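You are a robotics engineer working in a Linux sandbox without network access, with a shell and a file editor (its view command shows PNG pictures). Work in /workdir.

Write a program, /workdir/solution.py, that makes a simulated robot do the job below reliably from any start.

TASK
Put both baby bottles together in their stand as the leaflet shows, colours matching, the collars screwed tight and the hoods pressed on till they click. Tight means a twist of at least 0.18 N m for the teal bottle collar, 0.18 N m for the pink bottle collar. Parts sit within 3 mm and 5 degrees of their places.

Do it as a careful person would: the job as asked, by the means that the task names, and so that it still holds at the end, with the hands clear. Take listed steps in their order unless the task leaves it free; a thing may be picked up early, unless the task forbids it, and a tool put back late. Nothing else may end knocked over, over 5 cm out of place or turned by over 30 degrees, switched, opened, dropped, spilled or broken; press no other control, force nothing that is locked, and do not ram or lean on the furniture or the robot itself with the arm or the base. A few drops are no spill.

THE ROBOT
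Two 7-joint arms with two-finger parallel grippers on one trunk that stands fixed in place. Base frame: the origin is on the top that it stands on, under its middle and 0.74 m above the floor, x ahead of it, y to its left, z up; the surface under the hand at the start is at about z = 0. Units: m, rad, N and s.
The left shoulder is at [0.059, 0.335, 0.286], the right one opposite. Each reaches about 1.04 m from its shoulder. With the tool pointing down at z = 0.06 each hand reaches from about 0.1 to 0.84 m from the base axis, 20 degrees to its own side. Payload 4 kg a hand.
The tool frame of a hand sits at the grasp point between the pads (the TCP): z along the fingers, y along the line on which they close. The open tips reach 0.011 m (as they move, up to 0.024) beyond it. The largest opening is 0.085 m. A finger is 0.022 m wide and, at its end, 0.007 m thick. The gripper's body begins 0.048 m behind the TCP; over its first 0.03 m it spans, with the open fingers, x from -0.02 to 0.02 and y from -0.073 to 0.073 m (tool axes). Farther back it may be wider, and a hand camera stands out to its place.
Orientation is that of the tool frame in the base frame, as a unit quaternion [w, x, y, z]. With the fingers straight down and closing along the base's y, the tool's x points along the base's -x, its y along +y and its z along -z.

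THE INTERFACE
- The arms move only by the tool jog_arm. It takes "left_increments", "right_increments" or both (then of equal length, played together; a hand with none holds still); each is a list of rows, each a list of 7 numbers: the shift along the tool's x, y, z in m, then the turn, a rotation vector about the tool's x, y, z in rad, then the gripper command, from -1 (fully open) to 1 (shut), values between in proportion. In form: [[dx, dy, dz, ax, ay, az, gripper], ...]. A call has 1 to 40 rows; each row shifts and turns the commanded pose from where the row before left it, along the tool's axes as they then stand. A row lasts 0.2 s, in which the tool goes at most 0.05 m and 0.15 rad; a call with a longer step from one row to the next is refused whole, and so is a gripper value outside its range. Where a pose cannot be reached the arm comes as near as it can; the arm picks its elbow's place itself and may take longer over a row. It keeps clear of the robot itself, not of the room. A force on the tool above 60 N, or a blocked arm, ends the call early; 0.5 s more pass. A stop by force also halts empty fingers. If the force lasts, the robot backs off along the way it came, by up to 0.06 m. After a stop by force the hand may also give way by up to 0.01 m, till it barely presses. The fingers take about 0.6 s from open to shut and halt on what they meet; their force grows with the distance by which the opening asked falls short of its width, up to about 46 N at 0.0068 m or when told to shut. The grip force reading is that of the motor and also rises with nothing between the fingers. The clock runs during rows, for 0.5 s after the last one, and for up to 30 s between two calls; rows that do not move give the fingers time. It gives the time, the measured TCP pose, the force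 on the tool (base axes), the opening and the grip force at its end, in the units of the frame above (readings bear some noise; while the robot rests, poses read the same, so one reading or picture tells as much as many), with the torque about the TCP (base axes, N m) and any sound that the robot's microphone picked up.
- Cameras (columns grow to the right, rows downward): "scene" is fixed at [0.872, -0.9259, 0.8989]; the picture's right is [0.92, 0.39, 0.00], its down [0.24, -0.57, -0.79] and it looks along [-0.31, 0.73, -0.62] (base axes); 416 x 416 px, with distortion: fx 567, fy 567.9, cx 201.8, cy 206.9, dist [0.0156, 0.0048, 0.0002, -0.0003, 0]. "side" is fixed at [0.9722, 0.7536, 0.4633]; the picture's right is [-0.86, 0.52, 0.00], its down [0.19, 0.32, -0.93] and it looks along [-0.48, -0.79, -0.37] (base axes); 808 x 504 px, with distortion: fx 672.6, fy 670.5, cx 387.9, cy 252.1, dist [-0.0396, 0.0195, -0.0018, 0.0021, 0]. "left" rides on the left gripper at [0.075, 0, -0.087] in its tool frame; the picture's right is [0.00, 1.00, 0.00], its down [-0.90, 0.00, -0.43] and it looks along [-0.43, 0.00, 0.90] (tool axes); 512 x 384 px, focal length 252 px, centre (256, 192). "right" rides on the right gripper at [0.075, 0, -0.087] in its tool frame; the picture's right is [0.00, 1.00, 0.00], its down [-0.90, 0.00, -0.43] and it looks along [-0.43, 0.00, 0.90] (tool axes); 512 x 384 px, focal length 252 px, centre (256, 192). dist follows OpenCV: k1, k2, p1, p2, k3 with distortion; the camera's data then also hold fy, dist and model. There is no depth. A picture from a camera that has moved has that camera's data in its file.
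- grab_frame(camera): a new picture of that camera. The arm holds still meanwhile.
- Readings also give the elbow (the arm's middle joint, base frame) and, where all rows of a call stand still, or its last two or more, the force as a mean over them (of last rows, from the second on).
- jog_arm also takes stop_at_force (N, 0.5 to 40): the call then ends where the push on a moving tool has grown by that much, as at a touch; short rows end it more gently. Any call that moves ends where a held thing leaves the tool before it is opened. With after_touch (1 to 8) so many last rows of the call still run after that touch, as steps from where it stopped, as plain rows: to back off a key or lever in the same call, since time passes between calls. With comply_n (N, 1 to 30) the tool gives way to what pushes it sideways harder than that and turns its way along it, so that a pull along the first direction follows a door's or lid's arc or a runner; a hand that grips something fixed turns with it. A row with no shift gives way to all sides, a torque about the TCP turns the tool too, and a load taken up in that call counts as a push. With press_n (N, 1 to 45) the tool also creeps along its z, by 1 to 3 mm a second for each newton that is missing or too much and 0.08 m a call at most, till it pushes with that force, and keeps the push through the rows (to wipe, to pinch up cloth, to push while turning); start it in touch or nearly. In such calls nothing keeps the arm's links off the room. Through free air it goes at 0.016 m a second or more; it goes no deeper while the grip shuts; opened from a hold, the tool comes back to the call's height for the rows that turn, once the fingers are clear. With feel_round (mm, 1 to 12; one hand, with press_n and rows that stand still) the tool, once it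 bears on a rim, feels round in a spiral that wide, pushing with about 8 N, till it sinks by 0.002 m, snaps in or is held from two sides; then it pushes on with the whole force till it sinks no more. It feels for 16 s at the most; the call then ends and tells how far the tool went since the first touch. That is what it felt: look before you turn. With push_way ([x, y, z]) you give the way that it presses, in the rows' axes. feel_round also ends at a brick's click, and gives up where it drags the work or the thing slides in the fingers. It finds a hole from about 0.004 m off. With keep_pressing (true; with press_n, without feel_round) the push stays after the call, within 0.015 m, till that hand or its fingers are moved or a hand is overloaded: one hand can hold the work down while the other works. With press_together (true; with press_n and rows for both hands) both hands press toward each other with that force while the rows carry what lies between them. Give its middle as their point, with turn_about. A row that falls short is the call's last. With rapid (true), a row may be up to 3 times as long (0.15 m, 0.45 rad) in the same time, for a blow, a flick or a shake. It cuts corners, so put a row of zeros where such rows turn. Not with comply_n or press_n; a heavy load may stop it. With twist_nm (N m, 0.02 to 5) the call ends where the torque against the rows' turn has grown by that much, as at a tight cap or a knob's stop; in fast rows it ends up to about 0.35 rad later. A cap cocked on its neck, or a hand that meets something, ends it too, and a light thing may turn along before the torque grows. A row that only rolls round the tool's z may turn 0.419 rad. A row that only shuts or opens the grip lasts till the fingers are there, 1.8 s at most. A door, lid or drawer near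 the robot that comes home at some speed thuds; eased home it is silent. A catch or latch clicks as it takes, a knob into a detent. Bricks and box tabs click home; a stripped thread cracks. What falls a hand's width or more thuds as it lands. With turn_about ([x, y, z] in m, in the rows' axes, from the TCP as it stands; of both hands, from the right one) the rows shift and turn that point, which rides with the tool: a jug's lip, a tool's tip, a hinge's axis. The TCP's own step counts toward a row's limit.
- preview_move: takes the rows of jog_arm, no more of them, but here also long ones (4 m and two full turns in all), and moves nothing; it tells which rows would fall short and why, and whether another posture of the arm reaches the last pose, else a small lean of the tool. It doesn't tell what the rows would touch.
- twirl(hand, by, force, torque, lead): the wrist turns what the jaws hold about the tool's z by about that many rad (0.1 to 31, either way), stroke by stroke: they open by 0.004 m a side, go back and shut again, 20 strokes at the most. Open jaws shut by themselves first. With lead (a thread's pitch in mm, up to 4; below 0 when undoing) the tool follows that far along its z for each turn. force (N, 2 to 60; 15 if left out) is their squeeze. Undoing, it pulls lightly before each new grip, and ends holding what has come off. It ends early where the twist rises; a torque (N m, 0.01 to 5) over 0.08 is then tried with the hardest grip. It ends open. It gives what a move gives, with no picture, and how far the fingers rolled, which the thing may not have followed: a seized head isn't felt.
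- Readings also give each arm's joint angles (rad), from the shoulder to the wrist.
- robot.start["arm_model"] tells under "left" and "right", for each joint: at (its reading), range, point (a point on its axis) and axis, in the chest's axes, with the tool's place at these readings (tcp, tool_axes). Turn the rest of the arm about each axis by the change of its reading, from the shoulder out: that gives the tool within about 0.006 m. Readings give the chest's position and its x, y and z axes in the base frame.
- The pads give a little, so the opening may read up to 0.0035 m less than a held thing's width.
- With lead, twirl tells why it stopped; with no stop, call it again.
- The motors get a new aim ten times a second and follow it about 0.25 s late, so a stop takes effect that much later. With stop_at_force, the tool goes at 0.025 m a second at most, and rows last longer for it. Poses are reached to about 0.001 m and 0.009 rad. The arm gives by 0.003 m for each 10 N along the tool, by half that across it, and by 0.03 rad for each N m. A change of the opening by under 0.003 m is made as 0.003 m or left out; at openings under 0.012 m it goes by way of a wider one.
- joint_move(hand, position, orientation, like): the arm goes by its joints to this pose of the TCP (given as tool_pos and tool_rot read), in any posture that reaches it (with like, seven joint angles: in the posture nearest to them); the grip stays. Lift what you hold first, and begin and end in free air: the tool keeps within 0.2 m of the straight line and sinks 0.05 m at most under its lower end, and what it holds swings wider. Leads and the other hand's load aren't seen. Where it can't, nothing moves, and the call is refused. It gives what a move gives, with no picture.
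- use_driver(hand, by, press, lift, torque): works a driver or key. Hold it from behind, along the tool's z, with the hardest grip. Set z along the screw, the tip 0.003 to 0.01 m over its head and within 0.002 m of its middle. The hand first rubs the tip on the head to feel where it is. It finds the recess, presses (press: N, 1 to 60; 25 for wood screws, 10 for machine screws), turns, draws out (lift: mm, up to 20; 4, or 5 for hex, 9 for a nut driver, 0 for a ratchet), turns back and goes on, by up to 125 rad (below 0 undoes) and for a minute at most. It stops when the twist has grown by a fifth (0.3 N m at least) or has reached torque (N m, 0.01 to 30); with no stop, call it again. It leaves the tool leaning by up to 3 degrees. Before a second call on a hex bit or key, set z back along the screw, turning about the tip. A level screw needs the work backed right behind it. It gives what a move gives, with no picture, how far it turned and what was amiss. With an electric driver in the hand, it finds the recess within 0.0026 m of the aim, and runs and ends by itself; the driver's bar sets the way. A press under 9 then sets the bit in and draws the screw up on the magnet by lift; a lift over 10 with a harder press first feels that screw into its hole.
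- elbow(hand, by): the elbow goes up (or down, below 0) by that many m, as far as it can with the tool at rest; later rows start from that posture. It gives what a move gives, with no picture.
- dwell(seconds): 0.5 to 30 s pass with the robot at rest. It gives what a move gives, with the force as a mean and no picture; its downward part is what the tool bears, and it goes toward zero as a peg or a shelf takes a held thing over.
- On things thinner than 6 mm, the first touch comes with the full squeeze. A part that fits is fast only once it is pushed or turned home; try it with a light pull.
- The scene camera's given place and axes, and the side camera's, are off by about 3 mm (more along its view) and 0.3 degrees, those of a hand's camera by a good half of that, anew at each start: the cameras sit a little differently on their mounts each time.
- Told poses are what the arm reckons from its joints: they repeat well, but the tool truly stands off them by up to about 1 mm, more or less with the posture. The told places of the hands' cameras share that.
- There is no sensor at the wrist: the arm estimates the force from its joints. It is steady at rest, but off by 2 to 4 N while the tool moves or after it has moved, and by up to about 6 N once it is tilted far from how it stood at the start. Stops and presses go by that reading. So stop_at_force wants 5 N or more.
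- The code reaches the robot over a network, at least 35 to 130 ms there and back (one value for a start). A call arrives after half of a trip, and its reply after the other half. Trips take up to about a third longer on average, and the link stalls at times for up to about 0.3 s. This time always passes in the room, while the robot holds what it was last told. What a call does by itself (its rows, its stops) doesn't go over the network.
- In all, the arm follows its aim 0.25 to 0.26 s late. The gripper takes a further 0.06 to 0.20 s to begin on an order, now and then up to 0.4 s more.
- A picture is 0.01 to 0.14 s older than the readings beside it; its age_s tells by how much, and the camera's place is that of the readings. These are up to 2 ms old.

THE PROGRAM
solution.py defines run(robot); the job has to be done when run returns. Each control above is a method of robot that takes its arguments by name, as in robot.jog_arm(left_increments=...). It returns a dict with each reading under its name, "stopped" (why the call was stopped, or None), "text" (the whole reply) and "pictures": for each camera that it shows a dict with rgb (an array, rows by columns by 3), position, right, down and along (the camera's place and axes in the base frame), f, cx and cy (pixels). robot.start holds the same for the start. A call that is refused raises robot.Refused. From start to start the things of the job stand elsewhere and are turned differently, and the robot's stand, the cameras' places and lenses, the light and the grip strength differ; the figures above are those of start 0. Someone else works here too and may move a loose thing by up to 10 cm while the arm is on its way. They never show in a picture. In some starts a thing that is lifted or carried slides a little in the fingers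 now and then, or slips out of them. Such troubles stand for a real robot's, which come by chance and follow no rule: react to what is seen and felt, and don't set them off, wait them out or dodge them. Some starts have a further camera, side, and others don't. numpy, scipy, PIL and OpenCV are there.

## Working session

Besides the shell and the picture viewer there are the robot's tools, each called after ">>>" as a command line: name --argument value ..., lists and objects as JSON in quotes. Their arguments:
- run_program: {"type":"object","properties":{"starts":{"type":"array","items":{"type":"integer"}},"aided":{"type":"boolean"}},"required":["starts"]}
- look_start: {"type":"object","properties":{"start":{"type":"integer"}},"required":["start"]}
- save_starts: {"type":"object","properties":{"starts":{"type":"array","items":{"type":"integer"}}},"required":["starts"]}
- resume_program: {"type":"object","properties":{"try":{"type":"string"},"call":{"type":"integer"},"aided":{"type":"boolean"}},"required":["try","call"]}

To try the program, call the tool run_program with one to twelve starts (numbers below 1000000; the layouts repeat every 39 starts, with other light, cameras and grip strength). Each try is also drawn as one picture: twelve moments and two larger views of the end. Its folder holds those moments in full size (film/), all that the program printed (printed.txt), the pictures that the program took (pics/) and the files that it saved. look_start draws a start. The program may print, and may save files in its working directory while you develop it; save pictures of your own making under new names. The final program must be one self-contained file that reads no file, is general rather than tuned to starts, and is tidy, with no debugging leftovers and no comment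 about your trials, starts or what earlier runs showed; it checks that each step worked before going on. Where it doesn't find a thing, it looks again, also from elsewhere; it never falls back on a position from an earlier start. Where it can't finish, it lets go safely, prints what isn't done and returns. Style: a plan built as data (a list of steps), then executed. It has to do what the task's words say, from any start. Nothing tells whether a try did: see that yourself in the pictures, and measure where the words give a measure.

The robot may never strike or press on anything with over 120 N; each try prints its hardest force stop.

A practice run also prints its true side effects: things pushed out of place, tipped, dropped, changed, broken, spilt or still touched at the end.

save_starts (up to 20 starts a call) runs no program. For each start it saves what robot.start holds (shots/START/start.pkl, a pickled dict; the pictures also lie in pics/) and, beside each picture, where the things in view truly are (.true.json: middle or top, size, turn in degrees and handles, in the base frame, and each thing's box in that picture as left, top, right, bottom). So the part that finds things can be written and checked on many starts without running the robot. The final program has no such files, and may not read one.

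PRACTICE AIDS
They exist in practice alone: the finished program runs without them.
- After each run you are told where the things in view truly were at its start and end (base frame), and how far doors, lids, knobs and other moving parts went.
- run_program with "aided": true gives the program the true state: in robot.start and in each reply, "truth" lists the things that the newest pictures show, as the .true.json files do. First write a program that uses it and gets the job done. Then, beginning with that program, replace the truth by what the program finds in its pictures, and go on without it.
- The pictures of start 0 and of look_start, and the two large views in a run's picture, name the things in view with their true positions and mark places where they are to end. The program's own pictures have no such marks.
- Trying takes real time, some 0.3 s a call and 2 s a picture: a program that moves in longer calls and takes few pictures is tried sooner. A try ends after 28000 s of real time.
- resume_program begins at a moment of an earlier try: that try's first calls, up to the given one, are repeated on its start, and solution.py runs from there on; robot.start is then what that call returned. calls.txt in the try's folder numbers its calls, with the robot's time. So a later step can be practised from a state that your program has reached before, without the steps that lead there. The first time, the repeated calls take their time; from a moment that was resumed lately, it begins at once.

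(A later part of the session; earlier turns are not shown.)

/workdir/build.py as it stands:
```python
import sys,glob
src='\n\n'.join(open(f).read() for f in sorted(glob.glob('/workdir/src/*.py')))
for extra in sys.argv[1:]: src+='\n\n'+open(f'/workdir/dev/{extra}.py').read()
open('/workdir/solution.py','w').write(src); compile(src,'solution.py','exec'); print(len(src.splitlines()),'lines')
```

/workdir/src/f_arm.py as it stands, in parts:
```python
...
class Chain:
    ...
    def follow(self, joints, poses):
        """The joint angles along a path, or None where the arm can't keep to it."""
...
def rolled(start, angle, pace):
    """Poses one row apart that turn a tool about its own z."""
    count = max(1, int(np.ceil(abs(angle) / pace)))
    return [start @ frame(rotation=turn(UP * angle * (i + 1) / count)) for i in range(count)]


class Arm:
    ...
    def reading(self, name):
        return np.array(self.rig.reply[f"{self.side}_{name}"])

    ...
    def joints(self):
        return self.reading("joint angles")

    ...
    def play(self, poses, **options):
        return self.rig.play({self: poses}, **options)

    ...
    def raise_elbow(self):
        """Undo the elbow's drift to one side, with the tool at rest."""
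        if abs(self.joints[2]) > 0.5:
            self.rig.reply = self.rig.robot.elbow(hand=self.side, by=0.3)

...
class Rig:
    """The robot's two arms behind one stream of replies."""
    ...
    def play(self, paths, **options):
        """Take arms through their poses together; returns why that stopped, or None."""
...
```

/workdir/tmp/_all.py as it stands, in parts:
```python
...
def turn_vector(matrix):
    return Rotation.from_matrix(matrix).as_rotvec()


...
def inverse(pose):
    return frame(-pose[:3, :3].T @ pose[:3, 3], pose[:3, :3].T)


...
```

```bash
cd /workdir && grep -B9 -A3 "doesn't go in" runs/017_start9/log.txt | cut -c1-170; grep -A6 "SET_IN pink nipple" runs/017_start11/log.txt | cut -c1-170 | head -16; sed -n '3,16p' runs/017_start4/log.txt | cut -c1-170; grep -h "SLID" runs/017_*/log.txt | cut -c1-190
```

```text
  78.0 #54   confirm teal bottle 4 err -1.6 0.3 -0.2 tilt 0/0 0.67 0.61
  81.7 #56   place right yaw -150 lean 0 rows 9
  84.1 #58   in hand err -1.1 0.3 -0.6 tilt 1/1 0.44 0.44 0.44 0.54 0.31 0.14 0.19 0.51 w 0.0522 gf 41.7
  86.6 #60   in hand err -0.7 0.2 -0.4 tilt 0/0 0.42 0.42 0.42 0.51 0.31 0.16 0.23 0.51 w 0.0522 gf 41.5
  86.6 #60   confirm stand 2 err -1.1 1.0 0.0 tilt 0/0 0.97 0.98
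  86.6 #60   stack [0. 0. 0.] 0.98
  86.6 #60   place right yaw -150 lean 0 rows 6
  88.9 #62   in hand err -2.5 -0.8 -0.9 tilt 3/1 0.42 0.42 0.42 0.53 0.29 0.13 0.20 0.48 w 0.0522 gf 41.4 SLID [-3.9  0.6  0.5] 3 deg
  93.6 #65   feel short 22.2 F [ 0.8 -0.2  3. ] foot z 26.5
  94.6 #66 SETBACK the teal bottle doesn't go in | 0.13 0.20 0.48 [(0.0851, 0.1), (0.0522, 41.4)]
  98.3 #70 SET_IN teal bottle held [array([-0.3,  0.1,  0. ,  1.7, -0. ,  1.4,  0. ]), array([ 0.5,  0.8, -0.1,  1.1,  0. ,  1.2, -0.1])]
  98.3 #70   place right yaw -150 lean 3 rows 4
 100.3 #72   in hand err -2.4 -1.2 -1.4 tilt 3/1 0.49 0.49 0.49 0.55 0.33 0.15 0.27 0.41 w 0.0522 gf 41.3
--
 201.9 #143   confirm teal collar 4 err -1.9 1.0 -0.4 tilt 0/0 0.83 0.60
 205.7 #145   place right yaw -150 lean 0 rows 7
 207.7 #147   in hand err -1.1 -0.5 -0.1 tilt 0/1 0.41 0.41 0.41 0.58 0.59 0.54 0.51 0.63 w 0.0549 gf 42.1
 209.9 #149   in hand err -1.6 -0.9 0.0 tilt 0/1 0.40 0.40 0.40 0.61 0.57 0.52 0.48 0.62 w 0.0549 gf 41.5
 209.9 #149   confirm stand 2 err -1.3 1.3 0.0 tilt 0/0 0.97 0.99
 209.9 #149   stack [ 0.2  1.  -0. ] 0.69 err -1.5 0.4 0.1 tilt 0/0
 209.9 #149   place right yaw -150 lean 0 rows 5
 212.0 #151   in hand err -1.4 -0.5 -0.2 tilt 0/1 0.43 0.53 0.53 0.63 0.56 0.53 0.53 0.65 w 0.0542 gf 39.7
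 218.3 #153   feel short 9.7 F [-0.1  0.6  1.7] foot z 106.7
 219.5 #154 SETBACK the teal collar doesn't go in | 0.53 0.53 0.65 [(0.0851, 0.0), (0.0542, 39.0)]
 223.2 #158 SET_IN teal collar held [array([-0.3,  0.1,  0. ,  1.7, -0. ,  1.4,  0. ]), array([ 0.5,  0.8, -0.1,  0.9,  0. ,  1.5, -0.1])]
 223.2 #158   place right yaw -150 lean 0 rows 4
 224.9 #160   in hand err -1.1 -0.8 0.4 tilt 0/1 0.48 0.56 0.56 0.67 0.55 0.55 0.52 0.67 w 0.0542 gf 39.6
 172.5 #119 SET_IN pink nipple loose [array([-0.3,  0.1,  0.1,  1.7, -0. ,  1.4,  0. ]), array([ 0.7,  0.8, -0.2,  1.2,  0.1,  1.2, -0.3])]
 176.4 #120   elbow right [-0.2  0.1  0.3  1.7 -0.   1.4  0. ]
 176.4 #120   grasp left yaw 153 lean 0 rows 14 slant 0
 182.2 #124   confirm pink nipple 2 err 0.6 0.2 0.0 tilt 0/0 0.61 0.60
 182.2 #124   grasp left yaw 161 lean 0 rows 5 slant 0
 184.4 #126   confirm pink nipple 3 err 0.5 0.1 0.0 tilt 0/0 0.55 0.48
 188.4 #128   feel short 0.8 F [ 3.2 -1.1 -1.3]
--
 193.5 #134 SET_IN pink nipple lost [array([ 0.3,  0.9, -0.1,  0.9,  0.1,  1.3, -0. ]), array([-0.2,  0.1,  0.2,  1.7, -0. ,  1.4,  0. ])]
 193.5 #134   find pink nipple
 203.7 #142   found err 0.5 0.4 0.1 tilt 0/0
 203.7 #142   grasp left yaw 153 lean 0 rows 9 slant 0
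 209.2 #146   confirm pink nipple 2 err 0.2 0.2 0.0 tilt 0/0 0.64 0.68
 209.2 #146   grasp left yaw 150 lean 0 rows 5 slant 0
 211.3 #148   confirm pink nipple 3 err 0.3 0.3 0.0 tilt 0/0 0.59 0.45
--
  23.3 #16   elbow right [-0.3  0.1  0.   1.7 -0.   1.4  0. ]
  23.3 #16   grasp left yaw 180 lean 5 rows 9 slant 56
  28.7 #20   confirm pink bottle 2 err -0.0 -0.6 1.1 tilt 61/62 0.73 0.74
  28.7 #20   grasp left yaw 180 lean 5 rows 4 slant 56
  30.8 #22   confirm pink bottle 3 err 0.1 -0.7 1.5 tilt 61/62 0.72 0.72
  34.8 #24   feel short 0.6 F [ 0.7  0.3 -0.4]
  34.8 #25   confirm pink bottle 4 err 0.1 -0.7 1.4 tilt 61/62 0.72 0.65
  38.5 #27   place left yaw -90 lean 56 rows 20
  42.2 #29   in hand err 0.5 -0.5 1.3 tilt 56/57 0.44 0.38 0.44 0.67 0.38 0.19 0.21 0.60 w 0.0504 gf 38.9
  44.7 #31   in hand err 1.1 0.5 0.5 tilt 56/57 0.39 0.34 0.39 0.52 0.51 0.17 0.42 0.41 w 0.0504 gf 38.9
  44.7 #31   confirm stand 2 err 0.5 0.2 0.0 tilt 0/0 0.89 0.91
  44.7 #31   stack [0. 0. 0.] 0.91
  44.7 #31   place left yaw -90 lean 56 rows 10
  48.2 #33   in hand err 0.0 -0.9 -0.2 tilt 3/2 0.42 0.32 0.42 0.54 0.24 0.20 0.18 0.52 w 0.0504 gf 38.9 SLID [ 0.7 -0.4  0.7] 2 deg
 116.0 #85   in hand err -0.0 0.5 -0.2 tilt 1/0 0.72 0.77 0.77 0.95 0.94 0.95 0.94 0.95 w 0.016 gf 18.1 SLID [-1.1  0.4  3.5] 1 deg
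 192.1 #135   in hand err -1.5 2.1 -4.2 tilt 9/1 0.46 0.55 0.55 0.66 0.58 0.35 0.21 0.62 w 0.0296 gf 18.6 SLID [-0.2 -0.3  2.2] 9 deg
 227.6 #160   in hand err 2.1 2.0 -0.9 tilt 29/25 0.60 0.47 0.60 0.70 0.67 0.37 0.72 0.59 w 0.0296 gf 19.8 SLID [1.3 0.  0.1] 5 deg
 615.2 #379   in hand err 0.0 0.1 -1.4 tilt 19/24 0.45 0.66 0.66 0.75 0.72 0.39 0.61 0.76 w 0.0498 gf 19.7 SLID [-1.8 -0.1  2.7] 5 deg
 117.2 #83   in hand err -0.5 2.2 -0.2 tilt 1/0 0.30 0.31 0.31 0.87 0.88 0.25 0.52 0.88 w 0.0179 gf 19.9 SLID [-3.3 -0.9  0.8] 1 deg
 379.8 #282   in hand err 0.5 -0.4 2.7 tilt 21/23 0.58 0.43 0.58 0.91 0.90 0.49 0.49 0.78 w 0.0296 gf 12.0 SLID [ 2.7 -0.4 -2.3] 4 deg
  48.2 #33   in hand err 0.0 -0.9 -0.2 tilt 3/2 0.42 0.32 0.42 0.54 0.24 0.20 0.18 0.52 w 0.0504 gf 38.9 SLID [ 0.7 -0.4  0.7] 2 deg
 161.4 #111   in hand err -4.0 -1.3 -5.8 tilt 1/0 0.50 0.48 0.50 0.63 0.67 0.70 0.63 0.69 w 0.0164 gf 19.6 SLID [-4.9  0.8  6. ] 1 deg
 243.1 #167   in hand err -2.1 -1.3 -1.4 tilt 5/1 0.25 0.25 0.25 0.39 0.41 0.38 0.40 0.27 w 0.02 gf 4.7 SLID [0.7 0.8 2.6] 5 deg
 462.7 #321   in hand err -2.4 -1.4 -5.2 tilt 10/1 0.36 0.36 0.36 0.50 0.52 0.46 0.41 0.52 w 0.0548 gf 38.7 SLID [-4.1  0.6  4.4] 10 deg
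 464.9 #323   in hand err -1.7 -1.3 -1.7 tilt 3/1 0.55 0.54 0.55 0.67 0.57 0.28 0.55 0.67 w 0.0548 gf 38.8 SLID [ 3.   0.4 -3.6] 12 deg
 567.9 #382   in hand err -1.9 -1.2 -1.8 tilt 3/0 0.40 0.41 0.41 0.57 0.38 0.34 0.39 0.59 w 0.0504 gf 23.3 SLID [-1.   0.9  1.7] 3 deg
  88.9 #62   in hand err -2.5 -0.8 -0.9 tilt 3/1 0.42 0.42 0.42 0.53 0.29 0.13 0.20 0.48 w 0.0522 gf 41.4 SLID [-3.9  0.6  0.5] 3 deg
 102.7 #74   in hand err -1.0 0.4 -0.3 tilt 1/0 0.43 0.43 0.43 0.54 0.30 0.15 0.24 0.40 w 0.0522 gf 41.5 SLID [ 3.5 -1.3 -0.5] 2 deg
```

```bash
cd /workdir && cat > dev/p1.py <<'E'
def run(robot):
    rig=Rig(robot); a=rig.arms[0]; a.asked=0.075
    np.set_printoptions(precision=2,suppress=True)
    print(a.joints, a.reading('elbow'))
    P=rolled(a.pose,-a.joints[6]-2.2,0.4); print(len(P),a.chain.follow(a.joints,P)[-1])
    r=a.play(P+P[-1:]); print(r,a.joints,a.reading('elbow'),(inverse(a.pose)@P[-1])[:3,3],turn_vector((inverse(a.pose)@P[-1])[:3,:3])); print(rig.reply['text'][:700])
    p=a.pose; a.raise_elbow(); print(a.joints,a.reading('elbow'),rig.reply['time_s'],(a.pose-p)[:3,3]*1000)
E
python3 build.py p1
```

```text
1645 lines
```

>>> resume_program --try "017_start1" --call 213 --aided true

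```text
start 1: the program ran to its end; ended at 318 s after 2 calls; force stops 0; side effects: none; picture: runs/018_start1/film.png
truly, at the start (base frame, m): bottle stand middle [0.477, -0.068, 0.015], turned -23.0 degrees; teal baby bottle middle [0.417, -0.197, 0.058], turned 177.0 degrees; bottle vent middle [0.421, -0.326, 0.063], turned 88.0 degrees; bottle nipple middle [0.632, -0.385, 0.027], turned 23.0 degrees; pink baby bottle middle [0.523, 0.189, 0.058], turned -165.0 degrees; bottle vent middle [0.459, 0.252, 0.063], turned 94.0 degrees; bottle nipple middle [0.424, 0.157, 0.03], turned 138.0 degrees; teal bottle collar middle [0.518, -0.234, 0.02], turned 88.0 degrees; teal bottle hood middle [0.548, -0.363, 0.034], turned -85.0 degrees; pink bottle collar middle [0.603, 0.314, 0.019], turned -175.0 degrees; pink bottle hood middle [0.636, 0.21, 0.034], turned 157.0 degrees; left bottle parts board middle [0.507, -0.279, 0.041], turned 88.0 degrees; baby bottle leaflet middle [0.211, 0.063, 0.133], turned 94.0 degrees; right bottle parts board middle [0.547, 0.207, 0.041], turned 94.0 degrees
truly, at the end (base frame, m): bottle stand middle [0.478, -0.069, 0.015], turned -23.0 degrees; teal baby bottle middle [0.428, -0.046, 0.056], turned 176.0 degrees; bottle vent middle [0.427, -0.046, 0.08], turned 147.0 degrees; bottle nipple middle [0.427, -0.046, 0.128], turned 102.0 degrees; pink baby bottle middle [0.529, -0.091, 0.056], turned 161.0 degrees; bottle vent middle [0.53, -0.091, 0.08], turned 51.0 degrees; bottle nipple middle [0.53, -0.091, 0.128], turned 157.0 degrees; teal bottle collar middle [0.518, -0.234, 0.02], turned 88.0 degrees; teal bottle hood middle [0.548, -0.363, 0.034], turned -85.0 degrees; pink bottle collar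 middle [0.529, -0.091, 0.108], turned -29.0 degrees; pink bottle hood middle [0.636, 0.21, 0.034], turned 157.0 degrees; left bottle parts board middle [0.507, -0.279, 0.041], turned 89.0 degrees; right bottle parts board middle [0.547, 0.207, 0.041], turned 94.0 degrees; baby bottle leaflet middle [0.211, 0.063, 0.133], turned 94.0 degrees
[ 0.67  0.92 -0.14  0.98  0.12  1.25  2.05] [0.33 0.13 0.54]
11 [ 1.04  0.99  0.78  1.01 -0.64  1.36 -1.79]
the left arm fell short [ 1.12  1.08  1.04  1.04 -0.88  1.42 -1.67] [ 0.23 -0.    0.48] [-0.    0.   -0.01] [ 0.  0. -0.]
time_s: 315.8
left_tool_pos: [0.5286, -0.0904, 0.118]
left_tool_rot: [0.002, 0.764, 0.645, 0.002]
left_force: [-0.2, -0.7, -0.7]
left_wrist_torque: [0.05, 0.01, 0.15]
left_grip_width: 0.0752
left_grasp_force: 0.1
left_joint angles: [1.124, 1.08, 1.04, 1.044, -0.876, 1.415, -1.674]
left_elbow: [0.229, -0.0031, 0.4791]
right_tool_pos: [0.3802, -0.4602, 0.3392]
right_tool_rot: [-0.001, 0.983, -0.184, -0.001]
right_force: [-1.7, 0.8, -1.5]
right_wrist_torque: [-0.07, -0.19, 0.11]
right_grip_width: 0.0524
right_grasp_force: 0.1
right_joint angles: [-0.279, 0.086, 0.124, 1.667, -0.012, 1.393, 0.035]
right_elbow: [0.094, -0.345, 0.705]
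left joints allow a turn about the tool's z of: [5.411, -1.396]
[ 0.9   0.94  0.39  1.03 -0.33  1.23 -1.95] [0.28 0.07 0.53] 317.9 [-0.1 -0.2  0.4]
```

```bash
cd /workdir && wc -l src/*.py && cat src/a_geometry.py src/b_gripper.py src/c_things.py
```

```text
   90 src/a_geometry.py
   50 src/b_gripper.py
  202 src/c_things.py
  273 src/d_sight.py
  134 src/e_search.py
  185 src/f_arm.py
   76 src/g_scene.py
  195 src/h_planner.py
  170 src/i_eyes.py
  243 src/j_job.py
 1618 total
"""Assemble two baby bottles in their stand: bottles, vents, nipples, collars, hoods.

Every part is a body of revolution. The hand cameras find it by its colour and fit its
outline, a small planner picks a grasp that is clear of everything else, and each step
of the plan is checked by sight, feel or sound before the next one begins.
"""
import heapq
from contextlib import suppress
from dataclasses import dataclass, field
from itertools import product

import cv2
import numpy as np
from scipy.spatial.distance import cdist
from scipy.spatial.transform import Rotation

UP = np.array([0.0, 0.0, 1.0])
MM = 0.001


# ---------------------------------------------------------------- geometry

def unit(v):
    v = np.asarray(v, float)
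    return v / max(np.linalg.norm(v), 1e-12)


def turn(vector):
    """The rotation matrix of a rotation vector."""
    return cv2.Rodrigues(np.asarray(vector, float))[0]


def turn_vector(matrix):
    return Rotation.from_matrix(matrix).as_rotvec()


def angle_between(a, b):
    return float(np.arccos(np.clip(unit(a) @ unit(b), -1, 1)))


def swing(a, b):
    """The rotation vector of the shortest turn from direction a to direction b."""
    axis = np.cross(a, b)
    if np.linalg.norm(axis) < 1e-9:
        axis = np.cross(a, np.roll(np.abs(a), 1) + [0.1, 0.0, 0.0])
    return unit(axis) * angle_between(a, b)


def frame(position=(0, 0, 0), rotation=np.eye(3)):
    pose = np.eye(4)
    pose[:3, :3], pose[:3, 3] = rotation, position
    return pose


def inverse(pose):
    return frame(-pose[:3, :3].T @ pose[:3, 3], pose[:3, :3].T)


def carry(pose, points):
    """Points given in a frame, expressed in that frame's parent."""
    return np.asarray(points) @ pose[:3, :3].T + pose[:3, 3]


def shifted(pose, shift):
    return frame(pose[:3, 3] + shift, pose[:3, :3])


def backed(pose, distance):
    """A tool pose drawn back along its own fingers."""
    return shifted(pose, -distance * pose[:3, 2])


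def standing(foot, axis=UP):
    """The pose of a body of revolution with its foot and axis as given."""
    return frame(foot, turn(swing(UP, unit(axis))))


def tool_pose(position, yaw, lean=(0, 0, 0)):
    """Fingers down, turned by yaw about the vertical, then leant by a rotation vector."""
    return frame(position, turn(lean) @ turn(UP * yaw) @ np.diag([-1.0, 1.0, -1.0]))


def yaw_and_lean(pose):
    lean = swing(-UP, pose[:3, 2])
    side = turn(-lean) @ pose[:3, 1]
    return float(np.arctan2(-side[0], side[1])), lean


def wrapped(angle):
    return (angle + np.pi) % (2 * np.pi) - np.pi
# ---------------------------------------------------------------- the gripper

FULL_OPENING = 0.085


def reach(width):
    """How far the fingertips stand beyond the TCP at this opening."""
    return np.sqrt(0.0575 ** 2 - (width / 2 - 0.0057) ** 2) - 0.033


def slab(near, far):
    """The corners of a solid between two rectangles, each (x0, x1, y0, y1, z) in mm."""
    return np.array([[(x, y, end[4]) for y in end[2:4] for x in end[:2]]
                     for end in (near, far)]).reshape(8, 3) * MM


def finger_slabs(width):
    """Pads, finger links and palm in the tool's frame."""
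    pad, tip = width / 2 / MM, reach(width) / MM
    heel = (-14, 14, pad + 1, pad + 33, tip - 45)
    one = [slab((-11, 11, pad, pad + 9, tip), (-11, 11, pad, pad + 17, tip - 36)),
           slab((-13, 13, pad + 1, pad + 15, tip - 34), heel),
           slab((-19, 19, pad + 1, pad + 33, tip - 42), (-19, 19, 8, 74, -85))]
    palm = slab((-20, 20, -30, 30, -48), (-37, 37, -42, 42, -78))
    return one + [corners * [1, -1, 1] for corners in one] + [palm]


def wrist_slabs():
    """The gripper's base, the camera and the wrist in the tool's frame."""
    return [slab((-55, 38, -42, 42, -83), (-45, 38, -42, 42, -145)),
            slab((68, 97, -45, 45, -84), (35, 97, -50, 50, -130)),
            slab((-45, 80, -50, 50, -142), (-45, 80, -50, 50, -165)),
            slab((-42, 42, -42, 42, -190), (-45, 45, -45, 45, -310))]


def lattice(corners, spacing):
    """Points that fill a slab."""
    cube = corners.reshape(2, 2, 2, 3)
    for axis in range(3):
        length = np.linalg.norm(np.diff(cube, axis=axis), axis=-1).max()
        weights = np.linspace([1, 0], [0, 1], 2 + int(length / spacing))
        cube = np.moveaxis(np.tensordot(weights, cube, (1, axis)), 0, axis)
    return cube.reshape(-1, 3)


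def hand_balls(width):
    """Balls (x, y, z, radius) that cover the hand, more amply the farther from its tips."""
    points = np.vstack([lattice(corners, 0.012) for corners in finger_slabs(width)]
                       + [lattice(corners, 0.03) for corners in wrist_slabs()])
    return np.c_[points, np.minimum(0.002 + 0.08 * (reach(width) - points[:, 2]), 0.012)]
# ---------------------------------------------------------------- the things

@dataclass(frozen=True)
class Colour:
    """Ranges of tint (pink +, teal -, bare wood 0), of coolness and of brightness."""
    tint: tuple
    cool: tuple
    least_light: float
    leeway: tuple


COLOURS = {
    "pink": Colour((0.115, 0.30), (0.01, 0.07), 0.3, (0.035, 0.06)),
    "teal": Colour((-0.50, -0.21), (-0.02, 0.05), 0.2, (0.07, 0.06)),
    "pink trim": Colour((0.09, 0.30), (-0.04, 0.07), 0.4, (0.04, 0.06)),
    "teal trim": Colour((-0.50, -0.10), (-0.08, 0.04), 0.3, (0.05, 0.06)),
    "pale pink": Colour((0.055, 0.07), (0.02, 0.05), 0.7, (0.025, 0.05)),
    "pale teal": Colour((-0.12, -0.10), (0.0, 0.03), 0.7, (0.04, 0.05)),
    "blue": Colour((-0.25, -0.05), (0.18, 0.50), 0.2, (0.08, 0.09)),
    "honey": Colour((-0.03, -0.022), (-0.14, -0.06), 0.7, (0.009, 0.035)),
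    "clear": Colour((-0.035, -0.015), (-0.01, 0.03), 0.7, (0.02, 0.035)),
    "paper": Colour((-0.025, -0.005), (-0.02, 0.03), 0.5, (0.02, 0.035)),
    "wood": Colour((-0.012, 0.06), (-0.30, -0.07), 0.3, (0.015, 0.025)),
}

SPOKES = np.array([(np.cos(a), np.sin(a), 0.0) for a in np.arange(36) * np.pi / 18])


def circle(radius, height):
    return (SPOKES * radius + UP * height) * MM


@dataclass
class Border:
    """A line on a thing's surface where a colour ends, or where a dark hollow begins."""
    points: np.ndarray
    outward: np.ndarray
    facing: np.ndarray
    colour: str
    hollow: bool = False


def band(radius, low, high, colour):
    return [Border(circle(radius, height), way * UP + 0 * SPOKES, SPOKES, colour)
            for height, way in ((low, -1), (high, 1))]


def ring(offset, inner, outer, height, colour):
    return [Border(circle(radius, height) + [offset, 0, 0], way * SPOKES, UP + 0 * SPOKES, colour)
            for radius, way in ((inner, -1), (outer, 1))]


def mouth(radius, height, way, colour):
    return Border(circle(radius, height), -SPOKES, way * UP + 0 * SPOKES, colour, hollow=True)


def sheet(corners, colour):
    """The four borders of a flat sheet whose corners run anticlockwise."""
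    facing = unit(np.cross(corners[1] - corners[0], corners[2] - corners[1]))
    ones = np.ones((24, 1))
    return [Border(np.linspace(a, b, 26)[1:-1], ones * unit(np.cross(b - a, facing)),
                   ones * facing, colour) for a, b in zip(corners, np.roll(corners, -1, 0))]


# Each part is a stack of convex solids, given by (radius, height) pairs in mm.
PROFILES = {
    "bottle": [[(22.5, 0), (26, 5), (26, 79), (21, 88)], [(21, 88), (21, 98)]],
    "vent": [[(5.3, 0), (5.3, 60)], [(13, 60), (17, 66.5)], [(20.5, 66), (20.5, 68)],
             [(8.3, 68), (8.3, 81)]],
    "nipple": [[(20.5, 0), (20.5, 3)], [(15.5, 3), (15.5, 12), (14, 18.5), (10.5, 23.5), (6, 27)],
               [(5, 27), (6.2, 37), (5.3, 40), (3.7, 42)]],
    "collar": [[(27.5, 0), (27.5, 15)], [(23.5, 15), (23.5, 21)]],
    "hood": [[(27.5, 0), (26.3, 34), (24.5, 41), (20.5, 46.5), (12, 49.5), (3, 50)]],
}
HUES = ("pink", "teal")
HOLE_OFFSET = {"pink": 0.055, "teal": -0.055}
STAND_SIZE = np.array([0.2, 0.088, 0.03])
BOARD_TOP, HOLDER_TOP, VENT_IN_HOLDER = 0.009, 0.082, 0.022
LEAFLET_FACE = np.array([(0.0965, -0.21, 0.005), (0.0965, 0.21, 0.005),
                         (-0.0535, 0.21, 0.265), (-0.0535, -0.21, 0.265)])


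@dataclass(eq=False)
class Thing:
    """Something that is looked for; a part's pose has its origin at the foot, z up its axis.

    Its state is one of loose, lost, held, seated and fastened.
    """
    kind: str
    hue: str = ""
    colour: str = ""
    borders: list = field(default_factory=list)
    pose: np.ndarray = None
    state: str = "loose"

    def __post_init__(self):
        self.name = f"{self.hue} {self.kind}".strip()
        self.profile = [np.array(solid) * MM for solid in PROFILES.get(self.kind, [])]
        self.height = max((solid[-1, 1] for solid in self.profile), default=0.0)
        self.radius = max((solid[:, 0].max() for solid in self.profile), default=0.0)
        self.squash(1.0)

    def squash(self, factor):
        """Narrow it along its own y, as the pads do to a soft part."""
        self.solids = [np.vstack([circle(r, z) for r, z in solid]) * [1, factor, 1]
                       for solid in PROFILES.get(self.kind, [])]

    def middle_at(self, pose):
        return carry(pose, UP * self.height / 2)

    @property
    def middle(self):
        return self.middle_at(self.pose)

    @property
    def in_place(self):
        return self.state in ("seated", "fastened")

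    def lowest_at(self, pose):
        return carry(pose, np.vstack(self.solids))[:, 2].min()

    def is_holstered(self, pose):
        """Whether this is a vent that stands, which it only does with its tube in something."""
        return self.kind == "vent" and self.state != "held" and pose[2, 2] > 0.9

    def shown(self, pose, points):
        """Which of its points aren't sunk in a holder, a bottle or the stand."""
        if self.is_holstered(pose):
            return (points - pose[:3, 3]) @ pose[:3, 2] > 0.0655
        return points[:, 2] > (STAND_SIZE[2] if self.in_place else -1)

    def gap(self, points):
        """Roughly how far points are from it; below zero inside."""
        x, y, z = np.moveaxis(carry(inverse(self.pose), points), -1, 0)
        if self.kind == "stand":
            return box_gap(np.abs(x) - STAND_SIZE[0] / 2, np.abs(y) - STAND_SIZE[1] / 2,
                           z - STAND_SIZE[2])
        if self.kind == "leaflet":
            (front, side, low), (back, _, top) = LEAFLET_FACE[1:3]
            normal = unit([top - low, front - back])
            face = (x - front) * normal[0] + (z - low) * normal[1]
            return box_gap(np.maximum.reduce([face, z - top, -front - x]), np.abs(y) - side)
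        radius = np.hypot(x, y)
        return np.min([box_gap(radius - np.interp(z, solid[:, 1], solid[:, 0]),
                               np.maximum(solid[0, 1] - z, z - solid[-1, 1]))
                       for solid in self.profile], axis=0)


def box_gap(*excesses):
    outside = np.sqrt(sum(np.maximum(excess, 0) ** 2 for excess in excesses))
    return outside + np.minimum(np.maximum.reduce(excesses), 0)


def make_stand():
    rings = [ring(HOLE_OFFSET[hue], 27.5, 33, 30, f"{hue} trim") for hue in HUES]
    return Thing("stand", borders=rings[0] + rings[1])


def make_leaflet():
    return Thing("leaflet", borders=sheet(LEAFLET_FACE, "paper"))


def make_part(kind, hue):
    colour = {"bottle": "clear", "vent": "blue", "nipple": "honey", "collar": hue,
              "hood": f"pale {hue}"}[kind]
    borders = {"bottle": band(26, 64.5, 76.5, f"{hue} trim"),
               "collar": [mouth(15, 21, 1, colour), mouth(23, 0, -1, colour)],
               "hood": [mouth(24, 0, -1, colour)]}.get(kind, [])
    return Thing(kind, hue, colour, borders)


@dataclass(frozen=True)
class Grip:
    """A part's width, the openings to ask till it is held, and heights for the fingertips."""
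    width: float
    openings: tuple
    tips: tuple


@dataclass(frozen=True)
class Seat:
    """Heights of a part's foot: in place, clear over its stack, and highest to let it go."""
    home: float
    clear: float
    release: float


GRIPS = {
    "bottle": Grip(0.052, (0.0,), (0.052, 0.062, 0.040)),
    "vent": Grip(0.018, (0.0125, 0.009), (0.070,)),
    "nipple": Grip(0.032, (0.0255, 0.021, 0.017), (0.005,)),
    "collar": Grip(0.055, (0.0,), (0.004, 0.007)),
    "hood": Grip(0.054, (0.046, 0.040), (0.017, 0.010)),
}
SEATS = {
    "bottle": Seat(0.007, 0.045, 0.012),
    "vent": Seat(0.039, 0.120, 0.047),
    "nipple": Seat(0.107, 0.135, 0.119),
    "collar": Seat(0.100, 0.162, 0.106),
    "hood": Seat(0.109, 0.162, 0.117),
}
TIGHT_COLLAR = 0.094
```

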